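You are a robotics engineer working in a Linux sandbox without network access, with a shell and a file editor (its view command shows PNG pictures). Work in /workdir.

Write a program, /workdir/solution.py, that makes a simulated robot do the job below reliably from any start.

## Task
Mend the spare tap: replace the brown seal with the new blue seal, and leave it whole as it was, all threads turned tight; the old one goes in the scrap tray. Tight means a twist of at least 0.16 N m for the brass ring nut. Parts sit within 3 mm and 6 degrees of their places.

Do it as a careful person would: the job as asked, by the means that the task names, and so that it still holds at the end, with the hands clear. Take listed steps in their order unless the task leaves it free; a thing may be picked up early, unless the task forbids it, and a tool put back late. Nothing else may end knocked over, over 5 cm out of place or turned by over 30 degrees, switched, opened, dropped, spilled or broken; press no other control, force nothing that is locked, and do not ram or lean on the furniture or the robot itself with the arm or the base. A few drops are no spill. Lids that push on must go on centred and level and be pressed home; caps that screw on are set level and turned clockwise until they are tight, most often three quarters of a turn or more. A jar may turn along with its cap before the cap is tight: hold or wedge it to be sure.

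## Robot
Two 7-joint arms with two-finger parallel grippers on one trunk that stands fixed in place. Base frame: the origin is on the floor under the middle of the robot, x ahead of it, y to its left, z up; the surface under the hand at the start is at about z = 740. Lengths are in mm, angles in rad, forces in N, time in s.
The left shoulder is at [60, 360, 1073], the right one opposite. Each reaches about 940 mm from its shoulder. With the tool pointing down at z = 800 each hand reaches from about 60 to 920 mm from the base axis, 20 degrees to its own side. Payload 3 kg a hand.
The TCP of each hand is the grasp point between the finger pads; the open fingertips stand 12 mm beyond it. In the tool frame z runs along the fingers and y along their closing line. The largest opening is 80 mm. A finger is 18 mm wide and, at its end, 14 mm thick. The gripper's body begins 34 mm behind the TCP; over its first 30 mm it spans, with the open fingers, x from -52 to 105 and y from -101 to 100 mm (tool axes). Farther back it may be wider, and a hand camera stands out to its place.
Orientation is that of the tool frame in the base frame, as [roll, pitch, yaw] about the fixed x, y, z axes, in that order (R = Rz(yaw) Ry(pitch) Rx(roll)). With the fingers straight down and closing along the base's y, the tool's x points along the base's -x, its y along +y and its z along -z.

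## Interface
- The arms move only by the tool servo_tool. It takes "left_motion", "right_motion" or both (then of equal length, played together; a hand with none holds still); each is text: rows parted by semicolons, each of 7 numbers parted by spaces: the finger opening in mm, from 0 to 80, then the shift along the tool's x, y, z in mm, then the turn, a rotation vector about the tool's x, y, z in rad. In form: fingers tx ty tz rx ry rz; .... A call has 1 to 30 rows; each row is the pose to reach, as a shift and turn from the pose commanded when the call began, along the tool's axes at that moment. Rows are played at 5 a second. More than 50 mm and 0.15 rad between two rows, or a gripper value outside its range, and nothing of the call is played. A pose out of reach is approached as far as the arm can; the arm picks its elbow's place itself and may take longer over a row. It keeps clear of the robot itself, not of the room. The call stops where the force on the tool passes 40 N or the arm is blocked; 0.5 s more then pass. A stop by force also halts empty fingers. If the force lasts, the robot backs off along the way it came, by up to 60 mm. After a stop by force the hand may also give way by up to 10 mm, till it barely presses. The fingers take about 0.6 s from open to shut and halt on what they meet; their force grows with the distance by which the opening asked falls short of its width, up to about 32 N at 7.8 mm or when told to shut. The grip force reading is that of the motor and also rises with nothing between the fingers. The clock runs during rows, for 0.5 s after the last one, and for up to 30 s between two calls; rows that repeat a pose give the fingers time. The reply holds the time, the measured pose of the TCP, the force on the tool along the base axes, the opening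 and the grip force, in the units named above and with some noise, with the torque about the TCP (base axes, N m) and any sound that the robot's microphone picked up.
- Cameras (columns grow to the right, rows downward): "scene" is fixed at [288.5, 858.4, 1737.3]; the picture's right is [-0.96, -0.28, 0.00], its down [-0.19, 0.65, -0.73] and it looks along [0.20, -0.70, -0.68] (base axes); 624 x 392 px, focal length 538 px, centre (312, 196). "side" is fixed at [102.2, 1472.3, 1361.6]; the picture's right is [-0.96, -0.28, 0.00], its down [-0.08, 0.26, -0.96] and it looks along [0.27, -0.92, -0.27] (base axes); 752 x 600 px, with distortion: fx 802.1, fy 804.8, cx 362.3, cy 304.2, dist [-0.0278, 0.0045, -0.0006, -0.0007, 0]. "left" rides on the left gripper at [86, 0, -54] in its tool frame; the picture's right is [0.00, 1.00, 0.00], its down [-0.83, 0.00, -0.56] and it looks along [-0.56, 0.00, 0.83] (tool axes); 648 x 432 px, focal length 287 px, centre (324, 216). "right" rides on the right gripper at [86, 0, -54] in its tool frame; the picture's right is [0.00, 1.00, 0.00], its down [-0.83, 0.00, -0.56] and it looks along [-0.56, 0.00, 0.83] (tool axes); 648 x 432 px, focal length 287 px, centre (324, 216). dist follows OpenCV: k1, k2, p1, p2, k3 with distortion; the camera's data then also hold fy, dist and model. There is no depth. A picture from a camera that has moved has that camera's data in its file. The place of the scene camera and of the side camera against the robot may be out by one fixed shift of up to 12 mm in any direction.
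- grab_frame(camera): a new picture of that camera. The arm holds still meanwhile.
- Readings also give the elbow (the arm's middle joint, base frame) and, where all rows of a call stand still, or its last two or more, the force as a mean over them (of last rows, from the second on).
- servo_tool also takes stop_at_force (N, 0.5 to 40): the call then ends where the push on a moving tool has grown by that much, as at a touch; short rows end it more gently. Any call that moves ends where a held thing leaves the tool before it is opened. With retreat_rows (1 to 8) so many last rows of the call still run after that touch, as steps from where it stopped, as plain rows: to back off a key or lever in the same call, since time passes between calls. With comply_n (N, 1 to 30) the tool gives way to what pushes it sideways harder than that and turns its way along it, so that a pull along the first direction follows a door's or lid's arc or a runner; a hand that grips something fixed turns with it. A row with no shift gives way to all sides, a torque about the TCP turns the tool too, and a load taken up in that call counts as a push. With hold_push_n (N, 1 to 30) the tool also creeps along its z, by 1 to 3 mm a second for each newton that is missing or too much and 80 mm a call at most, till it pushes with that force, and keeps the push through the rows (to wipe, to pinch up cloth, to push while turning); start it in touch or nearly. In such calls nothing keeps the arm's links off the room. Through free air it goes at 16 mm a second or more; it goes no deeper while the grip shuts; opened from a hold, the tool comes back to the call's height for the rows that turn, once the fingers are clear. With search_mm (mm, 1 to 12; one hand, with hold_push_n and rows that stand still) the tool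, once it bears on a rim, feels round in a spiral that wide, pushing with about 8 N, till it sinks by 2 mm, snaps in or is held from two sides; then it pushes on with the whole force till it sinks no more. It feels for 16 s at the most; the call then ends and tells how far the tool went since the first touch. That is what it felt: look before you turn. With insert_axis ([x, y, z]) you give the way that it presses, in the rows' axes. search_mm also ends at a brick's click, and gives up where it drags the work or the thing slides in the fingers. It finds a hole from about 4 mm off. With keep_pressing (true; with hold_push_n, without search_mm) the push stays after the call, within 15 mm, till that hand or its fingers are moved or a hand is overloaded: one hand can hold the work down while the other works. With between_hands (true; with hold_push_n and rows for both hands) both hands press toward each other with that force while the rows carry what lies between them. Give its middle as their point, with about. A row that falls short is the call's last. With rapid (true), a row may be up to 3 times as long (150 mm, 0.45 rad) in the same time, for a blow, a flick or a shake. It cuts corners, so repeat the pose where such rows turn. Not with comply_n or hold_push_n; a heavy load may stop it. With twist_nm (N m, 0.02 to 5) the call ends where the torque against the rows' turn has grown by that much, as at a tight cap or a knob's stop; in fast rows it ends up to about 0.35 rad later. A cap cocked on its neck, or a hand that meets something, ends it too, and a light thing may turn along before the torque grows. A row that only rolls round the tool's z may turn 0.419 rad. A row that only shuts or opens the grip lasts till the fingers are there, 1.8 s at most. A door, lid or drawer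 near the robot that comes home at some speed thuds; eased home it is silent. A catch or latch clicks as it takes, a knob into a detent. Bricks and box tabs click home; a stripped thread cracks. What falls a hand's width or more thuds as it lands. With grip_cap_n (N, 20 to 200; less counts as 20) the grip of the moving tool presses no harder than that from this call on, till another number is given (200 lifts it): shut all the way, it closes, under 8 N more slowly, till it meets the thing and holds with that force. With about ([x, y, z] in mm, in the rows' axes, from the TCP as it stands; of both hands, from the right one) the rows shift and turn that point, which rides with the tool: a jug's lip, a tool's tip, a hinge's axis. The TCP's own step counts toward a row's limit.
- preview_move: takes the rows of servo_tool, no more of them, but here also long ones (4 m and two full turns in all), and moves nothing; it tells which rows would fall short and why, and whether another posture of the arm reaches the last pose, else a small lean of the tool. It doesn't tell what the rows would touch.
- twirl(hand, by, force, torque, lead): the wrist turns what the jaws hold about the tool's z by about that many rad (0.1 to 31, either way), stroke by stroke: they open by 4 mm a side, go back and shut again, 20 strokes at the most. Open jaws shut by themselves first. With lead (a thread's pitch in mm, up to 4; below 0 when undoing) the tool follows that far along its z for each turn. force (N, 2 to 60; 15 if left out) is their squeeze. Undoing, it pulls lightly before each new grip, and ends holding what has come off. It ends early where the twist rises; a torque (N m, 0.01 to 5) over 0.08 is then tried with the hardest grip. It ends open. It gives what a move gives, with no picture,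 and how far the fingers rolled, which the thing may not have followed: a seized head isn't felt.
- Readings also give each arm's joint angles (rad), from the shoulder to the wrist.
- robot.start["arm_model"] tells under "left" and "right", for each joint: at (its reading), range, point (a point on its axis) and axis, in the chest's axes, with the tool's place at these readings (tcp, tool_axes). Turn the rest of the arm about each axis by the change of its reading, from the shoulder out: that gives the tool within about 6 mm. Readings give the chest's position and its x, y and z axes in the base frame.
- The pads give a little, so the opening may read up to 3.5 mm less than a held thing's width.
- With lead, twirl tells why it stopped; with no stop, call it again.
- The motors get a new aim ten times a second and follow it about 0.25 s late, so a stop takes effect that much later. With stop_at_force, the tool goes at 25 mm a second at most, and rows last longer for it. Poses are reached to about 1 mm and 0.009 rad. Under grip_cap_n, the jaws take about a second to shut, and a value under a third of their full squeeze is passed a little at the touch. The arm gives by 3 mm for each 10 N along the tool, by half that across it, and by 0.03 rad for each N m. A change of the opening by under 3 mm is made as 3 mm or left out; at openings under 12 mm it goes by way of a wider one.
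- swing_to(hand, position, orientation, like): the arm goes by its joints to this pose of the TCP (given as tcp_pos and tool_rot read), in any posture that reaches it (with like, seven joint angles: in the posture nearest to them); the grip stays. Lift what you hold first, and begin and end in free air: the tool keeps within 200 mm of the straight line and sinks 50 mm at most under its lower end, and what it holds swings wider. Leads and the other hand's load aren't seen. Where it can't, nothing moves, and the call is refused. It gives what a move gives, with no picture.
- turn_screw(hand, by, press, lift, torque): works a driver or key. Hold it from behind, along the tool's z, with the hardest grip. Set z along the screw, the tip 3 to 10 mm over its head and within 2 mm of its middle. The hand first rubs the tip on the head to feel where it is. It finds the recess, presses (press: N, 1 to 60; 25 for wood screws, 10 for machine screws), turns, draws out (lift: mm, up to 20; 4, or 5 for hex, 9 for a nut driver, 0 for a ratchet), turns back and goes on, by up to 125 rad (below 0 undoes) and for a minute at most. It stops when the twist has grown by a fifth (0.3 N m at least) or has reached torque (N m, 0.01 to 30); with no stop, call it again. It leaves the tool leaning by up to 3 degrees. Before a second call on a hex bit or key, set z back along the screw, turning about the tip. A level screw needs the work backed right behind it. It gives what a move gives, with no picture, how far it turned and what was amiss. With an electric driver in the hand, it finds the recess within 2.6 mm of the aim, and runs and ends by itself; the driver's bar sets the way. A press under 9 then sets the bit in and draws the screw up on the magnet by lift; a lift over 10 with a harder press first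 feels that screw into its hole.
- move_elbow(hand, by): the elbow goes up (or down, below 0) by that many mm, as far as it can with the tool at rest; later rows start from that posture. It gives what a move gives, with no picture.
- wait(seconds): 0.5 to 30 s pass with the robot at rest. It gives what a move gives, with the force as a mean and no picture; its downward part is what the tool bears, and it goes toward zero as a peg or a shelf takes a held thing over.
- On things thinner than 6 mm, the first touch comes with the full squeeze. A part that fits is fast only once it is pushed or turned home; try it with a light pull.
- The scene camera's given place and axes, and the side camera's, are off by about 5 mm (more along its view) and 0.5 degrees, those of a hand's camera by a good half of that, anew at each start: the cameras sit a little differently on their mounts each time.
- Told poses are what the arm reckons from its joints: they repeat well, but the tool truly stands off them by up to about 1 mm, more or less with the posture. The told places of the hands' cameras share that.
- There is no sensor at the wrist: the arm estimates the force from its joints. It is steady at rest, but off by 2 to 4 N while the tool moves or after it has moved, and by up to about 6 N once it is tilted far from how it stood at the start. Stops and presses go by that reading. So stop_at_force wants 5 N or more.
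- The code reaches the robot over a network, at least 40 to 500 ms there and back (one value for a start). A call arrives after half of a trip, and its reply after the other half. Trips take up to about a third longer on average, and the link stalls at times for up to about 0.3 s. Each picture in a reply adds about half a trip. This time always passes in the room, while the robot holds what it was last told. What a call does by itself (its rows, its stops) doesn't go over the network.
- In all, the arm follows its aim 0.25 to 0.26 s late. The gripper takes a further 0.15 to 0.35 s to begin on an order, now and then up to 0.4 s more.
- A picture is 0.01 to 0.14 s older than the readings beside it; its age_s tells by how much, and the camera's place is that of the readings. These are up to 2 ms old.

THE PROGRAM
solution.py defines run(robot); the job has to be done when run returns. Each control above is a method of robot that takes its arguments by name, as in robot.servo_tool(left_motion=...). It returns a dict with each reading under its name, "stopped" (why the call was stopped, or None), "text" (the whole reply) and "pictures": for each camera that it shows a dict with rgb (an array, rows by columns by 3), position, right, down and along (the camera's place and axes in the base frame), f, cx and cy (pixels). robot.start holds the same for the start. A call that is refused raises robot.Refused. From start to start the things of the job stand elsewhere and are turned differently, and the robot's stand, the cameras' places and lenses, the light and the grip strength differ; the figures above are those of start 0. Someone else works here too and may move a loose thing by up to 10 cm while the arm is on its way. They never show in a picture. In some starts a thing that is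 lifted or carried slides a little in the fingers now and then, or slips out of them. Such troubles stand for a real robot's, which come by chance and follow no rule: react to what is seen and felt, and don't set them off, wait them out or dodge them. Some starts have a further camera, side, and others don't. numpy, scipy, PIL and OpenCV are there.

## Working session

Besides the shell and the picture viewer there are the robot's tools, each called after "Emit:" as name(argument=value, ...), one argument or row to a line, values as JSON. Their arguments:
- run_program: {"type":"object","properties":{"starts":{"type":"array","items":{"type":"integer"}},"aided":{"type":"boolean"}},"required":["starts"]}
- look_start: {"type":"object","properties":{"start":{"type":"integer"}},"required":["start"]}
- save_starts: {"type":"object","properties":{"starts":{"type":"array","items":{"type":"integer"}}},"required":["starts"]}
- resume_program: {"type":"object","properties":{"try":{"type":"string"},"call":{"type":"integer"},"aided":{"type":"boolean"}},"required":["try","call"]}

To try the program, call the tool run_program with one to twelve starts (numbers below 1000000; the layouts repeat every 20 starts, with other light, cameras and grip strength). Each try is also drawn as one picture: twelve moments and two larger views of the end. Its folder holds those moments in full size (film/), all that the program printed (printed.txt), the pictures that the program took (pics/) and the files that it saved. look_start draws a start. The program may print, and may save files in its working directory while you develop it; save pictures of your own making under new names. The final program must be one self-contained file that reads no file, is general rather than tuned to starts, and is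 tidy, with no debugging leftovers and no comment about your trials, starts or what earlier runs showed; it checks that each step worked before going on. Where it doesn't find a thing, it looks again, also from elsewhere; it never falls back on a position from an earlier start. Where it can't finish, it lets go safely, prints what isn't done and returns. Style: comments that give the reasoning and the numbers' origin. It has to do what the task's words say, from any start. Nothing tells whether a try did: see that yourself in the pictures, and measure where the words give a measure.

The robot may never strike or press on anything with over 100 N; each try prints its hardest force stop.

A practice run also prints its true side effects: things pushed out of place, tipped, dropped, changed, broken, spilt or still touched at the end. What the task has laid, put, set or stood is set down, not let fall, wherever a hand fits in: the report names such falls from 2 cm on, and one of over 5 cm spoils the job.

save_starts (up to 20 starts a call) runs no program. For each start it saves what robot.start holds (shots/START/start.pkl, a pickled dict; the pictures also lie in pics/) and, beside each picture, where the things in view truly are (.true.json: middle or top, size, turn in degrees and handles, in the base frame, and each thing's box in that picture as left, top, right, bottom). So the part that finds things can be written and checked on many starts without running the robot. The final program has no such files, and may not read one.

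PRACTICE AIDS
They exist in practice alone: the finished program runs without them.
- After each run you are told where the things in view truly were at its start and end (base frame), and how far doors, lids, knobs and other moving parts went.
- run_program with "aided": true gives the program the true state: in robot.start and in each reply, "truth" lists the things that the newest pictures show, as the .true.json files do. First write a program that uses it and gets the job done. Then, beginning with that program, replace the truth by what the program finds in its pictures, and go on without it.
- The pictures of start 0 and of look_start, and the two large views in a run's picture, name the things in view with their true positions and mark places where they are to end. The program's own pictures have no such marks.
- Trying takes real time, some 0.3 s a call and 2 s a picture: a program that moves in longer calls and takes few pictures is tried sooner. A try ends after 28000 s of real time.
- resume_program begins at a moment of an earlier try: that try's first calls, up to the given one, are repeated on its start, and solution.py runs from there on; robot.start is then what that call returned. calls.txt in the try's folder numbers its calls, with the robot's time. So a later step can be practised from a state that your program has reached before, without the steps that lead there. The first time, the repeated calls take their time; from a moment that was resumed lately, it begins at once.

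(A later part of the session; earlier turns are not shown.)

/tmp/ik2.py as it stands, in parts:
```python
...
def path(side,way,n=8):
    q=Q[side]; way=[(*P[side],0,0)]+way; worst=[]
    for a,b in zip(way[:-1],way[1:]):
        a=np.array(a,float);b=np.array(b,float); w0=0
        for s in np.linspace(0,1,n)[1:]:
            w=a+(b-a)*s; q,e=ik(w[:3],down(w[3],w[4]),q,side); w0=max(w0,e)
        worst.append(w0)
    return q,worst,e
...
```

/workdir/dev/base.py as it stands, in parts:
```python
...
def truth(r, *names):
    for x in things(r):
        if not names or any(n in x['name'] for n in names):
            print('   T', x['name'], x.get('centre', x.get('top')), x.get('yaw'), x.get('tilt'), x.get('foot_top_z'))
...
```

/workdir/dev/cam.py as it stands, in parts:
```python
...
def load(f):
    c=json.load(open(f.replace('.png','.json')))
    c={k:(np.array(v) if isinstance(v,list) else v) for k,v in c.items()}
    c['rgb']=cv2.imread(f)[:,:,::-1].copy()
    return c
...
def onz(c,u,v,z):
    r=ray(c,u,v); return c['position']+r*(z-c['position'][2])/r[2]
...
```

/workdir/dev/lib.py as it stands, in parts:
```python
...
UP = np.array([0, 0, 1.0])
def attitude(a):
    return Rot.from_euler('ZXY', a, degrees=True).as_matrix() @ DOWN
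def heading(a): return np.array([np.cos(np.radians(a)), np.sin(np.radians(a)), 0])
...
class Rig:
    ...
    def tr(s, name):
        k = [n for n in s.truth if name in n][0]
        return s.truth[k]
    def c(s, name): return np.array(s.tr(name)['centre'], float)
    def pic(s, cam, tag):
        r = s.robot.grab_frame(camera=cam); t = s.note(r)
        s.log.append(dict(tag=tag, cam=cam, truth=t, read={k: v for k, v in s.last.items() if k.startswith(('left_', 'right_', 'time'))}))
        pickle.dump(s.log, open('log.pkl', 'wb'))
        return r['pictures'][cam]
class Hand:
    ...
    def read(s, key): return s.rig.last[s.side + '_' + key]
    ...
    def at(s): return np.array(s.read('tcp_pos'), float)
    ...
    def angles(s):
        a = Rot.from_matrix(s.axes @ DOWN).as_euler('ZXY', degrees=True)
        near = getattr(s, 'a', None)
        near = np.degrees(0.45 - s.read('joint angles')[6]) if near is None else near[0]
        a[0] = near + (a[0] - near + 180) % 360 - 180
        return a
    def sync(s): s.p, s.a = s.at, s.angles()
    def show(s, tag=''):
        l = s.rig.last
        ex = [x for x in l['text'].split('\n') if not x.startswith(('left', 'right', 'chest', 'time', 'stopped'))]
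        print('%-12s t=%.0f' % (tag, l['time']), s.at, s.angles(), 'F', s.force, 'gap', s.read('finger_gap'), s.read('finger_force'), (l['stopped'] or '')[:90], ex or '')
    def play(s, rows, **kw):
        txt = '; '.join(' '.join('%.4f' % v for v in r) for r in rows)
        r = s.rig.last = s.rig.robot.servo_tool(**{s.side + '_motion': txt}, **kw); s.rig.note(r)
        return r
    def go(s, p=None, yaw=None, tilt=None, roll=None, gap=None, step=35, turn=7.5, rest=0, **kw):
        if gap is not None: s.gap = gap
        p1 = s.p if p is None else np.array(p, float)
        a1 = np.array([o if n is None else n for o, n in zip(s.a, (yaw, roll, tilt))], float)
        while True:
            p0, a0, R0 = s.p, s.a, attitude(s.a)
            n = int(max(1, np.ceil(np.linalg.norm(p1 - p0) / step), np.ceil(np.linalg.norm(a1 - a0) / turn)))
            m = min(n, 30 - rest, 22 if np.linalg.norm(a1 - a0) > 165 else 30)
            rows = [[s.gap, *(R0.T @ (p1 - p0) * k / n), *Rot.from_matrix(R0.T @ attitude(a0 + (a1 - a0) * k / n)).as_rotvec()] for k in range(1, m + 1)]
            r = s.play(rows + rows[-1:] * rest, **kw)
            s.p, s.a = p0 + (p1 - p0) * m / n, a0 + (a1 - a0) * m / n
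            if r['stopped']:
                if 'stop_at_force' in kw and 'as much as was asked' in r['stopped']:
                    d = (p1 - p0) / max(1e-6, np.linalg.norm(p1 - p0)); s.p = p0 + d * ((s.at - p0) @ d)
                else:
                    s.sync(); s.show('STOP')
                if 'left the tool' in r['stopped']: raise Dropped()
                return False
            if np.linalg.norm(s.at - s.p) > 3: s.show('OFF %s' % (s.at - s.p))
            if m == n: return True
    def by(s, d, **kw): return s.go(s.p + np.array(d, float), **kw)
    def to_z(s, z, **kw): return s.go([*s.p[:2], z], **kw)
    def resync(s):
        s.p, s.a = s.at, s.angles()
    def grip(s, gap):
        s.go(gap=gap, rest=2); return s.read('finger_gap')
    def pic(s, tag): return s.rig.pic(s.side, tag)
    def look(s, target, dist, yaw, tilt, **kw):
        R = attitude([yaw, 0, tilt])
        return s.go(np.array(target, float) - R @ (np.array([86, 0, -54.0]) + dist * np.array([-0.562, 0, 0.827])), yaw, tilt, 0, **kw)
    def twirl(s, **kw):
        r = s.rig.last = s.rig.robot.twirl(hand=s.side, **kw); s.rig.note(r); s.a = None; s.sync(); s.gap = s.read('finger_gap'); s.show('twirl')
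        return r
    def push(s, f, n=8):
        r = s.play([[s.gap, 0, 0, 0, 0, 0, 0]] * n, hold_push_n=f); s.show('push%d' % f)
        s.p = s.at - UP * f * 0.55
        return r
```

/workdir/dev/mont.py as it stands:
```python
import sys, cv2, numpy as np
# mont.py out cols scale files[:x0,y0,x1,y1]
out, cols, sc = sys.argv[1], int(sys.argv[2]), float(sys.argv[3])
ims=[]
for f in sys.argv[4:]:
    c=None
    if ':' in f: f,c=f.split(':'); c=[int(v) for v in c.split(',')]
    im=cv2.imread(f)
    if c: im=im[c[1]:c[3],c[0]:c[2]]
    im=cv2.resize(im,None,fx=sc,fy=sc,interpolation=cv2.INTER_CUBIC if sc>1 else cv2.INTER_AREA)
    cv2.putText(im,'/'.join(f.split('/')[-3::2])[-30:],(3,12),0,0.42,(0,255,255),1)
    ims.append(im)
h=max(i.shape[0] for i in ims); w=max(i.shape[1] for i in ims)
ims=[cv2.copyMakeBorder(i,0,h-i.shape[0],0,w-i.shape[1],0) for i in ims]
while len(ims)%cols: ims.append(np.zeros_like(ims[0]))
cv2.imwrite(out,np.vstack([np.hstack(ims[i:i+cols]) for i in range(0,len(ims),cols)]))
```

Emit:
resume_program(
  try="022_start1",
  call=115,
  aided=true,
)

```text
start 1: the program ran to its end; ended at 314 s after 60 calls; force stops 0; side effects: mt spout is still touched; picture: runs/032_start1/film.png
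truly, at the start (base frame, mm): foot gasket middle [685.0, -50.0, 777.0], turned -90.0 degrees; foot flange middle [685.0, -50.0, 785.0], turned -90.0 degrees; blue seal middle [501.0, 71.0, 756.0], turned -64.0 degrees; swivel spout middle [621.0, -5.0, 839.0], turned 145.0 degrees; slip ring middle [685.0, -50.0, 840.0], turned -90.0 degrees; dome cover middle [685.0, -50.0, 856.0], turned -90.0 degrees; chrome handle middle [685.0, -87.0, 887.0], turned -90.0 degrees; brown seal middle [685.0, -50.0, 795.0], turned -90.0 degrees; scrap top [755.0, 160.0, 744.0], turned -90.0 degrees; ring rest middle [470.0, 134.0, 746.0], turned -64.0 degrees; scrap tray middle [755.0, 160.0, 751.0], turned -90.0 degrees; swan neck spout middle [675.0, 429.0, 810.0], turned -90.0 degrees; blue knob middle [575.0, 440.0, 753.0], turned -90.0 degrees; clear housing middle [565.0, 530.0, 804.0], turned -90.0 degrees
truly, at the end (base frame, mm): foot gasket middle [685.0, -50.0, 777.0], turned -90.0 degrees; foot flange middle [684.0, -50.0, 785.0], turned -89.0 degrees; blue seal middle [685.0, -50.0, 795.0], turned -75.0 degrees; swivel spout middle [612.0, -310.0, 945.0], turned 146.0 degrees; slip ring middle [556.0, -170.0, 744.0], turned -87.0 degrees; valve cartridge middle [685.0, -50.0, 853.0], turned -88.0 degrees; brass ring nut middle [576.0, -261.0, 748.0], turned -101.0 degrees; dome cover middle [575.0, -351.0, 752.0], turned -90.0 degrees; chrome handle middle [577.0, -388.0, 782.0], turned -88.0 degrees; scrap top [754.0, 160.0, 744.0], turned -90.0 degrees; leaflet middle [929.0, -35.0, 873.0], turned -90.0 degrees; scrap tray middle [754.0, 160.0, 751.0], turned -90.0 degrees; ring rest middle [469.0, 134.0, 746.0], turned -65.0 degrees
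7 -3.6 ] t=254 [684.5 -43.1 868.4] [104.96  -0.05  59.53] F [-3.5  8.6 -4. ] gap 49.9 39.2  ['stops so far: 1, the hardest at 42 N']
rise       gap 49.9 39.2 tcp [684.5 -43.1 868.4] F [-3.5  8.6 -4. ] ring [684.0, -44.0, 869.0] 40 off [ 0.74  0.71 -0.6 ] 
off        gap 22.6 38.4 tcp [685.2 -47.6 905.2] F [-0.1  0.9  0.6] ring [685.0, -49.0, 894.0] 40 off [ 1.3   0.55 11.2 ] 
wait       gap 22.6 38.4 tcp [685.2 -47.6 905.1] F [0.  1.  0.6] ring [685.0, -49.0, 893.0] 40 off [ 1.3   0.55 12.1 ] 
over       gap 22.6 38.3 tcp [755.2 160.1 899.4] F [-1.  -0.2  0.8] ring [754.0, 167.0, 890.0] 0 off [-6.98 -0.61  9.4 ] 
set        gap 22.6 38.0 tcp [755.7 159.8 758.7] F [ 0.9 -0.1  2. ] ring [754.0, 166.0, 749.0] 0 off [-6.43  0.05  9.7 ] stopped in row 13 (left hand): the force
left       gap 61.8 0.1 tcp [754.8 160.2 818.6] F [0.7 0.2 2.1] ring [752.0, 167.0, 748.0] 0 off [-7.29  0.96 70.6 ] 
shut       gap 22.6 38.2 tcp [501.1  71.6 765.5] F [1.4 0.  1.6] ring [501.0, 72.0, 756.0] 0 off [-0.4  -0.09  9.5 ] 
above      gap 22.6 38.1 tcp [685.  -49.8 920.3] F [-0.8  0.7  1.4] ring [685.0, -50.0, 911.0] 0 off [0.19 0.05 9.3 ] 
round      gap 49.9 38.2 tcp [685.4 -49.8 880.1] F [-0.4  1.1  0.8] ring [686.0, -50.0, 870.0] 0 off [ 0.35 -0.53 10.1 ] 
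on         gap 49.9 38.9 tcp [685.8 -50.5 855.5] F [-1.5  1.1  1. ] ring [686.0, -50.0, 845.0] 0 off [-0.43 -0.32 10.5 ] 
th15       gap 49.9 39.4 tcp [684.6 -47.6 854.5] F [-0.5 -0.5  3.4] ring [685.0, -50.0, 844.0] 9 off [ 2.42  0.23 10.5 ] 
th30       gap 49.9 38.9 tcp [683.8 -45.3 853.4] F [ 0.7 -1.7  1.2] ring [685.0, -50.0, 844.0] 9 off [4.85 0.06 9.4 ] 
th45       gap 49.9 38.6 tcp [683.3 -43.7 852.1] F [-0.5  0.2  4.1] ring [685.0, -50.0, 844.0] 9 off [ 6.53 -0.01  8.1 ] 
th60       gap 49.6 39.3 tcp [683.1 -42.  849.7] F [0.6 0.  5.7] ring [685.0, -50.0, 844.0] 9 off [8.22 0.24 5.7 ] 
th68       gap 49.9 39.3 tcp [682.8 -41.3 848.6] F [ 0.6 -0.4  4.6] ring [685.0, -50.0, 844.0] 9 off [8.97 0.13 4.6 ] 
th60       gap 49.9 38.9 tcp [683.  -41.6 849.2] F [-0.1  0.1  1.7] ring [685.0, -50.0, 844.0] 1 off [8.63 0.24 5.2 ] 
seat       gap 49.9 39.1 tcp [683.5 -41.9 804.7] F [0.3 0.  2.6] ring [686.0, -50.0, 799.0] 2 off [ 8.47 -0.32  5.7 ] stopped in row 17 (left hand): the force
free       gap 59.7 0.1 tcp [682.6 -41.7 804.8] F [0.6 0.4 1.8] ring [685.0, -50.0, 795.0] 0 off [ 8.64 -0.17  9.8 ] 
end        gap 59.7 0.1 tcp [682.4 -41.8 920.4] F [-0.1  0.1  2. ] ring [685.0, -50.0, 795.0] 0 off [  8.59  -0.39 125.4 ]
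```

```bash
cd /workdir; head -8 runs/032_start1/printed.txt | cut -c1-220; c=:170,200,480,432; f=($(ls runs/032_start1/pics/*left.png)); python dev/mont.py pics/a.png 4 1.5 ${f[1]}$c ${f[2]}$c ${f[3]}$c ${f[4]}$c ${f[5]}$c ${f[6]}$c ${f[7]}$c ${f[11]}$c
```

```text
up         gap 49.3 38.5 tcp [682.2 -45.6 878.7] F [0.8 1.7 1.6] ring [684.0, -51.0, 868.0] 1 off [ 5.68 -0.35 10.7 ] 
touch      gap 49.3 39.0 tcp [680.7 -37.7 869.5] F [0.3 1.4 2. ] ring [682.0, -44.0, 859.0] 1 off [ 6.42  0.36 10.5 ] stopped in row 7 (left hand): the force 
hung       gap 60.3 0.2 tcp [680.8 -37.7 869.5] F [0.5 1.2 1.7] ring [682.0, -41.0, 852.0] 40 off [ 3.5  -0.31 17.5 ] 
at         gap 60.3 0.1 tcp [683.4 -42.3 853.6] F [0.9 0.9 1.3] ring [682.0, -41.0, 852.0] 40 off [-1.62  1.02  1.6 ] 
regrip     gap 49.9 38.9 tcp [683.4 -42.2 853.4] F [0.8 1.  1.2] ring [684.0, -43.0, 854.0] 40 off [ 0.93 -0.37 -0.6 ] 
OFF [ 0.02  4.97 -3.6 ] t=254 [684.5 -43.1 868.4] [104.96  -0.05  59.53] F [-3.5  8.6 -4. ] gap 49.9 39.2  ['stops so far: 1, the hardest at 42 N']
rise       gap 49.9 39.2 tcp [684.5 -43.1 868.4] F [-3.5  8.6 -4. ] ring [684.0, -44.0, 869.0] 40 off [ 0.74  0.71 -0.6 ] 
off        gap 22.6 38.4 tcp [685.2 -47.6 905.2] F [-0.1  0.9  0.6] ring [685.0, -49.0, 894.0] 40 off [ 1.3   0.55 11.2 ] 
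```

View /workdir/pics/a.png

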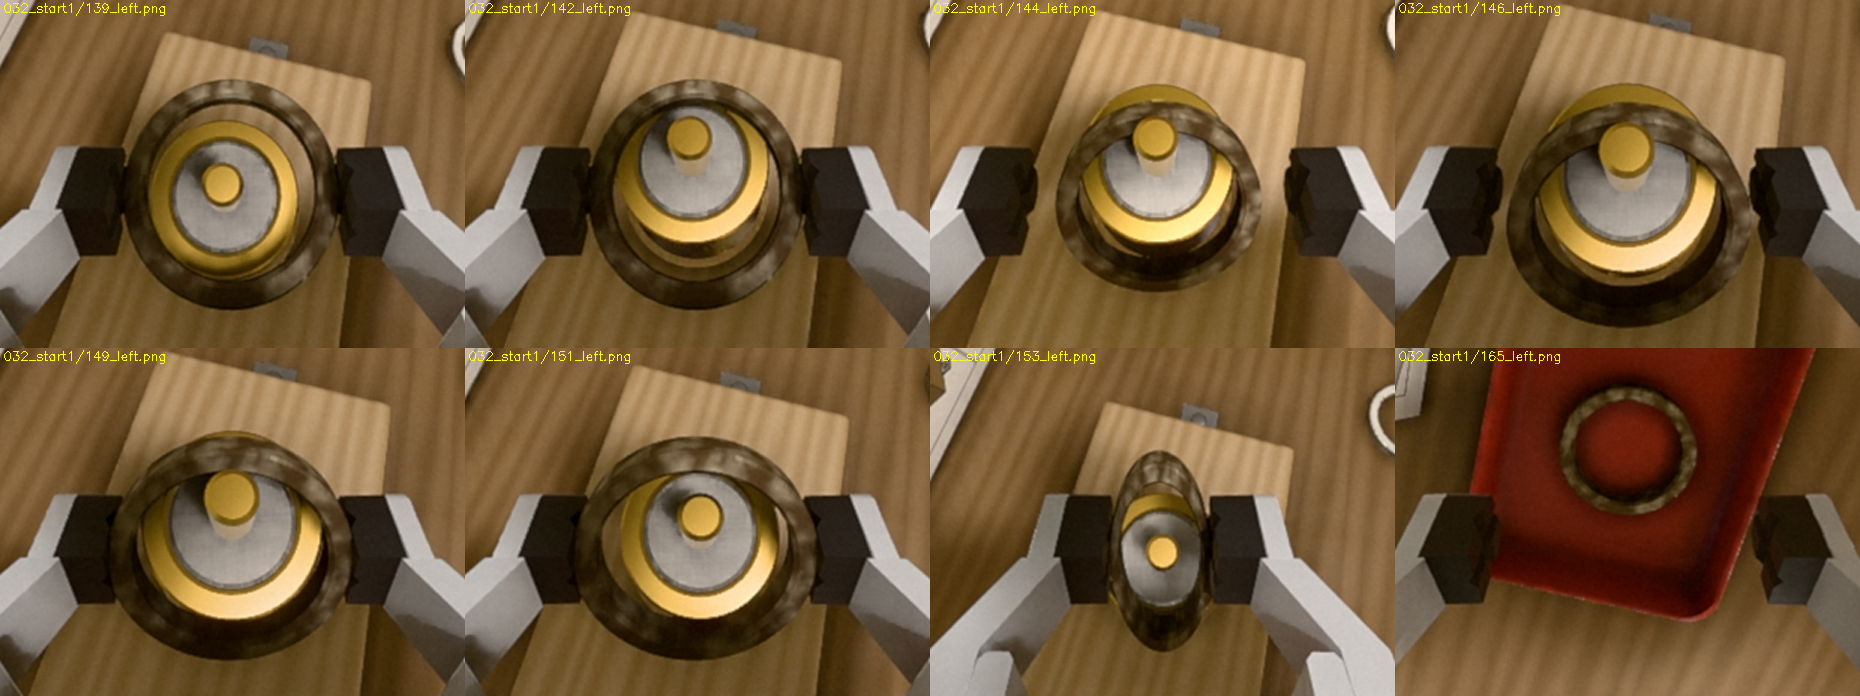

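```bash
cd /workdir; sed -n '116,127p' runs/032_start1/calls.txt | tr '\n' ';'; cat > dev/e29.py <<'E'
def run(robot):
    g = Rig(robot); L, R = g.L, g.R
    name='brown'
    def off():
        L.pic('x'); t=g.tr(name); return np.array(t['centre'])-L.at, t['tilt']
    def tryit(f):
        try: f()
        except Dropped: print('dropped?')
    tap=np.array([685,-50,0.]); f=heading(285); L.gap=60
    for th,stp,gp,cap in VARS:
        L.go(tilt=60); off(); c=g.c(name)
        L.go(c-UP*2-f*0,step=4,stop_at_force=6); L.go(gap=gp,rest=5,grip_cap_n=cap)
        L.by(UP*8+f*1,step=4)
        o0,t0=off()
        if th!=60:
            L.go(tap+UP*868,tilt=th,turn=5)
        else: L.go(tap-6*f+UP*868)
        o1,t1=off()
        if gp==0: tryit(lambda: L.to_z(912,step=stp))
        else:
            u=attitude(L.a).T@UP
            L.play([[gp,*(u*12),0,0,0],[gp,*(u*24),0,0,0],[0,*(u*36),0,0,0],[0,*(u*44),0,0,0],[0,*(u*44),0,0,0]]); L.gap=0; L.sync()
        L.go(rest=2)
        o2,t2=off()
        print((th,stp,gp,cap),'grip',o0,t0,'before',o1,t1,'after',o2,t2,'slide %.1f'%(o1[2]-o2[2]),L.read('finger_gap'))
        if L.read('finger_gap')<15: return
        L.go(tilt=60); o,t=off(); L.go(tap-7*f-o*[1,1,0]+UP*L.p[2]); L.to_z(872-o[2],step=4); L.go(rest=4); o,t=off(); print('     back',o,t)
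        L.to_z(850-o[2],step=3,stop_at_force=5); L.go(gap=60,rest=3,grip_cap_n=200); L.resync()
E
(echo "VARS=[(20,10,0,200),(20,3,0,200),(20,22,0,200),(20,10,0,20),(20,10,46,200),(60,10,0,200),(60,3,0,200),(60,22,0,200),(60,10,0,20),(60,10,46,200)]"; cat dev/lib.py dev/e29.py) > solution.py
```

```text
116 239.9 s servo_tool;117 243.2 s servo_tool;118 243.3 s grab_frame;119 244.7 s servo_tool;120 246.8 s servo_tool;121 246.9 s grab_frame;122 248.7 s servo_tool;123 248.8 s grab_frame;124 250.6 s servo_tool;125 250.8 s grab_frame;126 252.5 s servo_tool;127 252.6 s grab_frame;
```

Emit:
resume_program(
  try="032_start1",
  call=123,
  aided=true,
)

```text
start 1: the program ran to its end; ended at 335 s after 68 calls; force stops 0; side effects: mt spout is still touched; picture: runs/033_start1/film.png
truly, at the start (base frame, mm): foot gasket middle [685.0, -50.0, 777.0], turned -90.0 degrees; foot flange middle [685.0, -50.0, 785.0], turned -90.0 degrees; blue seal middle [501.0, 71.0, 756.0], turned -64.0 degrees; swivel spout middle [621.0, -5.0, 839.0], turned 145.0 degrees; slip ring middle [685.0, -50.0, 840.0], turned -90.0 degrees; dome cover middle [685.0, -50.0, 856.0], turned -90.0 degrees; chrome handle middle [685.0, -87.0, 887.0], turned -90.0 degrees; brown seal middle [685.0, -50.0, 795.0], turned -90.0 degrees; scrap top [755.0, 160.0, 744.0], turned -90.0 degrees; ring rest middle [470.0, 134.0, 746.0], turned -64.0 degrees; scrap tray middle [755.0, 160.0, 751.0], turned -90.0 degrees; swan neck spout middle [675.0, 429.0, 810.0], turned -90.0 degrees; blue knob middle [575.0, 440.0, 753.0], turned -90.0 degrees; clear housing middle [565.0, 530.0, 804.0], turned -90.0 degrees
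truly, at the end (base frame, mm): foot gasket middle [685.0, -50.0, 777.0], turned -90.0 degrees; foot flange middle [684.0, -50.0, 785.0], turned -90.0 degrees; blue seal middle [501.0, 71.0, 756.0], turned -64.0 degrees; swivel spout middle [612.0, -310.0, 945.0], turned 146.0 degrees; slip ring middle [556.0, -170.0, 744.0], turned -87.0 degrees; valve cartridge middle [685.0, -50.0, 853.0], turned -88.0 degrees; brass ring nut middle [576.0, -261.0, 748.0], turned -101.0 degrees; dome cover middle [575.0, -351.0, 752.0], turned -90.0 degrees; chrome handle middle [577.0, -388.0, 782.0], turned -88.0 degrees; brown seal middle [692.0, -55.0, 853.0], turned -96.0 degrees; scrap top [755.0, 160.0, 744.0], turned -90.0 degrees; leaflet middle [929.0, -35.0, 873.0], turned -90.0 degrees; scrap tray middle [755.0, 160.0, 751.0], turned -90.0 degrees; ring rest middle [470.0, 134.0, 746.0], turned -64.0 degrees
(20, 10, 0, 200) grip [-0.1 -0.1  2.2] 40 before [ 0.1 -2.1  1.3] 2 after [ 0.5 -1.3 -7.7] 2 slide 9.0 22.9
     back [ 1.9 -7.9 -6.5] 34
(20, 3, 0, 200) grip [-0.4  0.1  1.4] 38 before [-0.3 -0.6  0.8] 2 after [ 0.  -1.1 -6.5] 2 slide 7.3 22.9
     back [ 2.3 -7.  -6.3] 33
(20, 22, 0, 200) grip [0.3 0.3 3. ] 34 before [ 0.1 -2.   2.4] 6 after [  0.4  -1.2 -10. ] 6 slide 12.4 22.9
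     back [ 2.2 -8.2 -8.3] 41
STOP         t=334 [685.2 -49.7 911.4] [104.74  -0.09  19.88] F [-0.1  1.   1.2] gap 32.8 0.1 stopped in row 5 (left hand): the held thing left the tool; the commanded pose is now the  ['stops so far: 1, the hardest at 42 N']
dropped?
(20, 10, 0, 20) grip [-0.1 -0.3  2.2] 40 before [ 0.2 -1.7  1.5] 3 after [  6.7  -5.4 -58.3] 41 slide 59.8 2.9
```

```bash
cd /workdir; sed -i 's/L.go(c-UP\*2-f\*0,step=4/L.go(c-UP*8+f*1,step=4/; s/else: L.go(tap-6\*f+UP\*868)/else: L.go(tap-5*f+UP*862)/; s/L.to_z(912,step=stp)/L.to_z(902,step=stp)/' dev/e29.py; (echo "VARS=[(60,3,0,200),(60,1.5,0,200),(60,10,0,200),(60,3,0,200),(60,10,46,200),(60,10,43,200),(60,3,0,200)]"; cat dev/lib.py dev/e29.py) > solution.py
```

```text
(no output)
```

Emit:
resume_program(
  try="032_start1",
  call=123,
  aided=true,
)

```text
start 1: the program crashed; ended at 360 s after 99 calls; force stops 3, the hardest at 46 N; side effects: mt worn is still touched; mt spout is still touched; picture: runs/034_start1/film.png
truly, at the start (base frame, mm): foot gasket middle [685.0, -50.0, 777.0], turned -90.0 degrees; foot flange middle [685.0, -50.0, 785.0], turned -90.0 degrees; blue seal middle [501.0, 71.0, 756.0], turned -64.0 degrees; swivel spout middle [621.0, -5.0, 839.0], turned 145.0 degrees; slip ring middle [685.0, -50.0, 840.0], turned -90.0 degrees; dome cover middle [685.0, -50.0, 856.0], turned -90.0 degrees; chrome handle middle [685.0, -87.0, 887.0], turned -90.0 degrees; brown seal middle [685.0, -50.0, 795.0], turned -90.0 degrees; scrap top [755.0, 160.0, 744.0], turned -90.0 degrees; ring rest middle [470.0, 134.0, 746.0], turned -64.0 degrees; scrap tray middle [755.0, 160.0, 751.0], turned -90.0 degrees; swan neck spout middle [675.0, 429.0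, 810.0], turned -90.0 degrees; blue knob middle [575.0, 440.0, 753.0], turned -90.0 degrees; clear housing middle [565.0, 530.0, 804.0], turned -90.0 degrees
truly, at the end (base frame, mm): foot gasket middle [685.0, -50.0, 777.0], turned -90.0 degrees; foot flange middle [684.0, -50.0, 785.0], turned -90.0 degrees; blue seal middle [501.0, 71.0, 756.0], turned -64.0 degrees; swivel spout middle [612.0, -310.0, 945.0], turned 146.0 degrees; slip ring middle [556.0, -170.0, 744.0], turned -87.0 degrees; valve cartridge middle [685.0, -50.0, 853.0], turned -89.0 degrees; brass ring nut middle [576.0, -261.0, 748.0], turned -101.0 degrees; dome cover middle [575.0, -351.0, 752.0], turned -90.0 degrees; chrome handle middle [577.0, -388.0, 782.0], turned -88.0 degrees; brown seal middle [682.0, -44.0, 878.0], turned -65.0 degrees; scrap top [755.0, 160.0, 744.0], turned -90.0 degrees; leaflet middle [929.0, -35.0, 873.0], turned -90.0 degrees; scrap tray middle [755.0, 160.0, 751.0], turned -90.0 degrees; ring rest middle [470.0, 134.0, 746.0], turned -64.0 degrees
ardest at 42 N']
OFF [4.95 2.57 0.1 ] t=320 [680.7 -44.5 884.3] [104.91  -0.25  59.99] F [0.8 7.2 3.2] gap 40.9 39.4  ['stops so far: 2, the hardest at 42 N']
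OFF [ 4.7   3.54 -3.3 ] t=322 [680.7 -44.5 888.9] [105.09   0.02  59.82] F [ 0.4  8.8 -3.6] gap 40.9 39.3  ['stops so far: 2, the hardest at 42 N']
STOP         t=323 [683.8 -44.1 884.3] [104.81   0.05  59.59] F [-1.8  2.9  7.1] gap 40.9 38.9 stopped in row 1 (left hand): the force on the tool passed its limit at 40 N (the readings ['stops so far: 3, the hardest at 42 N']
(60, 3, 0, 200) grip [  1.3   5.5 -16.9] 57 before [  1.2   5.1 -16.3] 57 after [  1.7   5.4 -16.3] 57 slide 0.0 41.2
OFF [ 0.21 -0.06  6.6 ] t=330 [681.7 -48.7 895. ] [104.95  -0.3   59.88] F [-2.5  3.  15.8] gap 41.2 39.1  ['stops so far: 3, the hardest at 42 N']
OFF [ 0.21 -0.06  6.6 ] t=332 [681.7 -48.7 895. ] [104.94  -0.36  59.88] F [-3.2  3.2 16.1] gap 41.2 39.0  ['stops so far: 3, the hardest at 42 N']
     back [  1.3   5.7 -17. ] 57
STOP         t=342 [683.3 -49.2 894.3] [104.8   -0.44  60.22] F [-1.8  1.7  6.7] gap 46.1 0.1 stopped in row 2 (left hand): the force on the tool passed its limit at 46 N (the readings ['stops so far: 4, the hardest at 46 N']
(60, 10, 46, 200) grip [  3.1   5.4 -16.4] 58 before [  2.7   5.2 -16.3] 58 after [  1.8   5.  -15.8] 58 slide -0.5 42.3
OFF [ 0.41 -0.46  6.4 ] t=351 [681.9 -48.9 894.3] [105.    -0.77  59.83] F [-3.   2.1 15.2] gap 42.3 39.4  ['stops so far: 4, the hardest at 46 N']
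OFF [ 0.41 -0.46  6.4 ] t=353 [681.9 -48.9 894.3] [104.99  -0.8   59.77] F [-3.   2.3 15.6] gap 42.3 38.8  ['stops so far: 4, the hardest at 46 N']
     back [  1.1   4.9 -16.3] 57
STOP         t=360 [681.5 -48.6 894.1] [105.09  -0.44  60.28] F [0.4 1.  2.2] gap 42.9 37.2 stopped in row 3 (left hand): the held thing left the tool; the commanded pose is now the  ['stops so far: 4, the hardest at 46 N']
Traceback (most recent call last):
  File "solution.py", line 104, in run
    L.go(c-UP*8+f*1,step=4,stop_at_force=6); L.go(gap=gp,rest=5,grip_cap_n=cap)
                                             ~~~~^^^^^^^^^^^^^^^^^^^^^^^^^^^^^^
  File "solution.py", line 72, in go
    if 'left the tool' in r['stopped']: raise Dropped()
                                        ^^^^^^^^^^^^^^^
<run_path>.Dropped
```

```bash
cd /workdir; head -12 runs/034_start1/printed.txt | cut -c1-220
```

```text
(60, 3, 0, 200) grip [-0.3  1.3  8.8] 40 before [-0.5  0.6  9.6] 40 after [-0.4  1.   0.6] 39 slide 9.0 22.9
     back [ 0.2  0.2 -0.1] 40
(60, 1.5, 0, 200) grip [0.3 0.7 7.4] 39 before [-0.7  0.9  7.7] 39 after [ 0.1  0.3 -2.4] 41 slide 10.1 22.9
     back [-2.2  2.3 -4.4] 51
STOP         t=303 [685.4 -43.5 871.9] [104.59   0.1   59.93] F [-0.8  2.5  2.6] gap 46.1 39.2 stopped in row 1 (left hand): the force on the tool passed its limit at 40 N (the readings ['stops so far: 2, the hardest at 
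(60, 10, 0, 200) grip [-2.5  2.7 -4.6] 52 before [-3.4  2.5 -4.9] 52 after [  3.1   4.5 -14.9] 49 slide 10.0 21.8
     back [  1.6   5.8 -16.4] 51
OFF [-4.39  0.64  0.1 ] t=316 [675.7 -47.1 884.3] [104.61   0.16  59.53] F [-8.8  6.4  3.7] gap 59.2 0.1  ['stops so far: 2, the hardest at 42 N']
OFF [4.95 2.57 0.1 ] t=320 [680.7 -44.5 884.3] [104.91  -0.25  59.99] F [0.8 7.2 3.2] gap 40.9 39.4  ['stops so far: 2, the hardest at 42 N']
OFF [ 4.7   3.54 -3.3 ] t=322 [680.7 -44.5 888.9] [105.09   0.02  59.82] F [ 0.4  8.8 -3.6] gap 40.9 39.3  ['stops so far: 2, the hardest at 42 N']
STOP         t=323 [683.8 -44.1 884.3] [104.81   0.05  59.59] F [-1.8  2.9  7.1] gap 40.9 38.9 stopped in row 1 (left hand): the force on the tool passed its limit at 40 N (the readings ['stops so far: 3, the hardest at 
(60, 3, 0, 200) grip [  1.3   5.5 -16.9] 57 before [  1.2   5.1 -16.3] 57 after [  1.7   5.4 -16.3] 57 slide 0.0 41.2
```

```bash
cd /workdir; python - <<'E'
import sys; sys.path.insert(0,'dev')
from cam import *
c=load('shots/0/pics/000_right.png'); print([onz(c,u,v,740) for u,v in ((0,108),(125,312),(300,313))])
c=load('shots/11/pics/000_right.png'); print([onz(c,u,v,740) for u,v in ((0,130),(110,318))])
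c=load('shots/11/pics/000_scene.png'); print([onz(c,u,v,740) for u,v in ((20,310),(300,368),(590,385),(590,70))])
s=open('dev/lib.py').read()
s=s.replace("""            if np.linalg.norm(s.at - s.p) > 3: s.show('OFF %s' % (s.at - s.p))
""","""            if np.linalg.norm(s.at - s.p) > 3 or abs(s.angles() - s.a).max() > 3:
                s.show('OFF %s' % (s.at - s.p))
                if np.linalg.norm(s.force) < 6 and np.linalg.norm(s.at - s.p) > 6 or abs(s.angles() - s.a).max() > 3:
                    print(r['text']); s.sync(); return False
""")
open('dev/lib.py','w').write(s)
E
cat > dev/p1.py <<'E'
PARTS = dict(handle=(888, 758.4, 58), dome=(860, 755.6, 76), nut=(860, 756, 70), slip=(851, 755, 70))
def run(robot):
    g = Rig(robot); L, R = g.L, g.R
    try: job(g, L, R)
    except Dropped:
        print('DROPPED')
        for h in (L, R): h.pic('drop')
        g.pic('scene', 'drop')
        for n, t in g.truth.items(): print('   ', n, t.get('centre'), t.get('yaw'), t.get('tilt'))
def held(g, h, name, tag):
    h.pic(name + ':' + tag); t = g.tr(name)
    print('   %-7s %-8s in hand' % (name, tag), attitude([h.angles()[0], 0, 0]).T @ (np.array(t['centre']) - h.at), 'tilt', t['tilt'], 'yaw', t['yaw'], 'gap', h.read('finger_gap'), h.read('finger_force'))
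def job(g, L, R):
    L.go([480, 330, 1100], 0, 20, 0, gap=70); L.pic('survey'); L.go(gap=20, rest=1); L.pic('fingers')
    R.go([620, -130, 1100], 0, 20, 0, gap=70); R.pic('survey'); g.pic('scene', 'survey'); R.go(gap=20, rest=1); R.pic('fingers')
    tap = g.c('dome') * [1, 1, 0]; print('tap', tap, 'blue', g.c('blue seal'), 'tray', g.c('scrap tray'))
    dot = tap + UP * 897
    for yaw, tilt, d in ((0, 0, 200), (0, 0, 150), (180, 0, 150), (90, 0, 150)):
        R.look(dot, d, yaw, tilt, gap=70); R.pic('dot')
    spots = {n: tap + [-150, y, 0] for n, y in zip(PARTS, (-320, -245, -170, -100))}
    for name, (z, zt, op) in PARTS.items():
        R.go(tap + UP * 940, 90, 0, 0, gap=op); R.pic(name + ':above')
        R.to_z(z + 20); R.go(tap + UP * z, step=4, stop_at_force=8); R.pic(name + ':open')
        if name == 'nut':
            for k in range(3):
                r = R.twirl(by=-20, force=20, torque=1.0, lead=-1.5)
                if r['stopped']: break
            R.grip(0); held(g, R, name, 'off')
            R.to_z(900, step=10); R.go(tap + UP * 915); R.go(yaw=90, tilt=0, roll=0)
        else:
            f0 = R.force; R.grip(0); R.show('grip'); print('   dF', R.force - f0); held(g, R, name, 'grip')
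            R.by([0, 0, 20], step=4); R.to_z(915, step=10)
        held(g, R, name, 'lifted')
        R.to_z(935); R.go(spots[name] + UP * 935); R.to_z(zt + 12); held(g, R, name, 'carried')
        R.to_z(zt - 8, step=3, stop_at_force=6); R.show('set')
        R.grip(op); R.by([0, 0, 60]); R.pic(name + ':parked'); print('   parked', g.c(name) - spots[name], g.tr(name)['tilt'])
        R.to_z(940)
    # spout
    sy = g.tr('swivel')['yaw']; gp = tap + 62 * heading(sy)
    R.go(gp + UP * 940, sy, 0, 0, gap=45); R.pic('swivel:above')
    R.to_z(865); R.to_z(839, step=4, stop_at_force=8); R.pic('swivel:open'); R.grip(0); R.show('grip'); held(g, R, 'swivel', 'grip')
    R.go(gp + UP * 845, tilt=-2); R.to_z(905, step=5); R.to_z(945, step=10); held(g, R, 'swivel', 'lifted')
    peg = tap + [80, -180, 0]; pp = peg + 63.2 * heading(200)
    R.go(pp + UP * 945, 200); held(g, R, 'swivel', 'carried'); R.to_z(870); held(g, R, 'swivel', 'peg1'); R.to_z(832); held(g, R, 'swivel', 'peg2')
    R.to_z(785, step=3, stop_at_force=6); R.show('on peg'); held(g, R, 'swivel', 'pegged')
    if R.at[2] > 798: return
    zp = R.at[2]
    R.grip(45); R.by([0, 0, 70]); R.pic('swivel:parked'); print('   parked', g.c('swivel') - peg, g.tr('swivel')['yaw'], g.tr('swivel')['tilt'])
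    R.to_z(950); R.go(tap + [-130, -280, 980], 30, 0)
    # brown seal
    Y = 105; fw = heading(Y + 180)
    L.go(tap - 120 * fw + UP * 1000, Y, 45, 0, gap=62); L.go(tap - 5 * fw + UP * 930, Y, 60); L.pic('brown:above')
    L.to_z(860); L.pic('brown:near'); L.to_z(825, step=10); L.to_z(806.5, step=3, stop_at_force=6); L.show('at seal'); L.pic('brown:open')
    f0 = L.force; L.grip(0); L.show('grip'); print('   dF', L.force - f0); held(g, L, 'brown', 'grip')
    L.to_z(877, step=6); held(g, L, 'brown', 'up')
    L.by(-8 * fw, step=4); L.to_z(860, step=2, stop_at_force=5); L.grip(60); held(g, L, 'brown', 'hung')
    L.go(tap - 7 * fw + UP * 845, step=4, stop_at_force=6); L.grip(0); held(g, L, 'brown', 'regrip')
    L.go(tap - 5.5 * fw + UP * 862, step=4); L.to_z(902, step=4); held(g, L, 'brown', 'lifted'); L.to_z(925)
    tray = g.c('scrap tray') * [1, 1, 0]
    L.go(tray + UP * 900, tilt=20); held(g, L, 'brown', 'carried'); tray = g.c('scrap tray') * [1, 1, 0]
    L.go(tray + UP * 785); L.to_z(745, step=3, stop_at_force=6); L.show('set'); L.grip(58); L.by([0, 0, 80]); L.pic('brown:parked')
    print('   brown in tray', g.c('brown') - tray, g.tr('brown')['tilt'])
    L.to_z(950); L.go([480, 380, 1080], 0, 20)
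    # blue seal
    b = g.c('blue seal') * [1, 1, 0]
    R.go(b + UP * 950, -90, 0, gap=66); R.pic('blue:above'); b = g.c('blue seal'); print('blue', b, g.tr('blue seal')['tilt'])
    R.go(b + UP * 60); R.pic('blue:near'); b = g.c('blue seal'); R.go(b + UP * 25); R.to_z(b[2] + 9, step=3, stop_at_force=6); R.pic('blue:open')
    R.grip(0); R.show('grip'); held(g, R, 'blue seal', 'grip')
    R.to_z(920, step=20); held(g, R, 'blue seal', 'lifted')
    R.go(tap + UP * 920); held(g, R, 'blue seal', 'carried')
    R.to_z(900); R.to_z(880, step=3, rest=4); held(g, R, 'blue seal', 'round')
    ok = R.to_z(855, step=2, stop_at_force=6); R.show('down'); held(g, R, 'blue seal', 'down')
    if not ok: return
    c = R.p - UP * 10.5
    for th in (20, 44, 68, 60): R.go(c - attitude([-90, 0, th]) @ [0, 0, 9.5], tilt=th, turn=3)
    held(g, R, 'blue seal', 'leant')
    R.to_z(798, step=3, stop_at_force=6); R.show('seat')
    R.grip(60); R.to_z(930, step=15); R.pic('blue:done'); print('   blue', g.c('blue seal') - tap, g.tr('blue seal')['tilt'])
    # spout back
    R.go(tap + [0, -100, 960], tilt=0); R.go(pp + UP * 950, 200, -2, gap=45); R.pic('swivel:search'); print('   found', g.c('swivel') - peg, g.tr('swivel')['yaw'])
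    R.to_z(zp + 60); R.pic('swivel:near'); R.to_z(zp + 20); R.to_z(zp, step=4, stop_at_force=8); R.grip(0); held(g, R, 'swivel', 'regrip')
    R.by([0, 0, 40], step=5); R.to_z(945); held(g, R, 'swivel', 'lifted2')
    R.go(tap + 63.2 * heading(145) + UP * 945, 145); held(g, R, 'swivel', 'back'); R.to_z(902, step=10); held(g, R, 'swivel', 'hover')
    R.to_z(830, step=3, stop_at_force=6); R.show('spout down'); held(g, R, 'swivel', 'seat')
    if R.at[2] > 845: return
    R.grip(45); R.to_z(940); R.pic('swivel:done'); print('   spout', g.c('swivel') - tap, g.tr('swivel')['yaw'], g.tr('swivel')['tilt'])
    for name in list(PARTS)[::-1]:
        z, zt, op = PARTS[name]
        R.go(spots[name] + UP * 940, 90, 0, 0, gap=op); R.pic(name + ':search')
        c = g.c(name) * [1, 1, 0] + (37 * heading(g.tr(name)['yaw'] + 180) if name == 'handle' else 0); print('   found', name, c - spots[name], g.tr(name)['yaw'])
        if np.linalg.norm(c - spots[name]) < 2: c = spots[name]
        R.go(c + UP * (zt + 50)); R.pic(name + ':near'); R.to_z(zt + 15); R.to_z(zt, step=4, stop_at_force=8); R.grip(0); held(g, R, name, 'regrip')
        R.to_z(935, step=20); R.go(tap + UP * 935); R.to_z(915); held(g, R, name, 'hover')
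        R.to_z(z - 5, step=3, stop_at_force=6); R.show('touch'); held(g, R, name, 'seat')
        if name == 'nut':
            if R.at[2] > 868: return
            for k in range(3):
                r = R.twirl(by=25, force=20, torque=0.3, lead=1.5); R.pic('nut:tight'); print('   nut', g.c('nut'), g.tr('nut')['yaw'], 'spout', g.tr('swivel')['yaw'])
                if r['stopped']: break
        elif name in ('dome', 'handle'):
            if R.at[2] > z + 5: return
            R.push(25); R.go(R.at + UP * 0.5)
        R.grip(op); R.to_z(940); R.resync(); R.pic(name + ':done'); print('   done', name, g.c(name) - tap, g.tr(name)['yaw'], g.tr(name)['tilt'])
E
cat dev/lib.py dev/p1.py > solution.py
```

```text
[array([ 604.52678565, -647.01176648,  740.        ]), array([1036.10278115, -646.01545895,  740.        ]), array([1038.50897994, -261.86912561,  740.        ])]
[array([ 488.01148812, -786.09069457,  740.        ]), array([ 947.37509714, -810.70648173,  740.        ])]
[array([261.29202024, 444.04795271, 740.        ]), array([ 246.11224424, -222.20313759,  740.        ]), array([ 321.19735558, -873.4849098 ,  740.        ]), array([1099.6864417 , -842.15739495,  740.        ])]
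```

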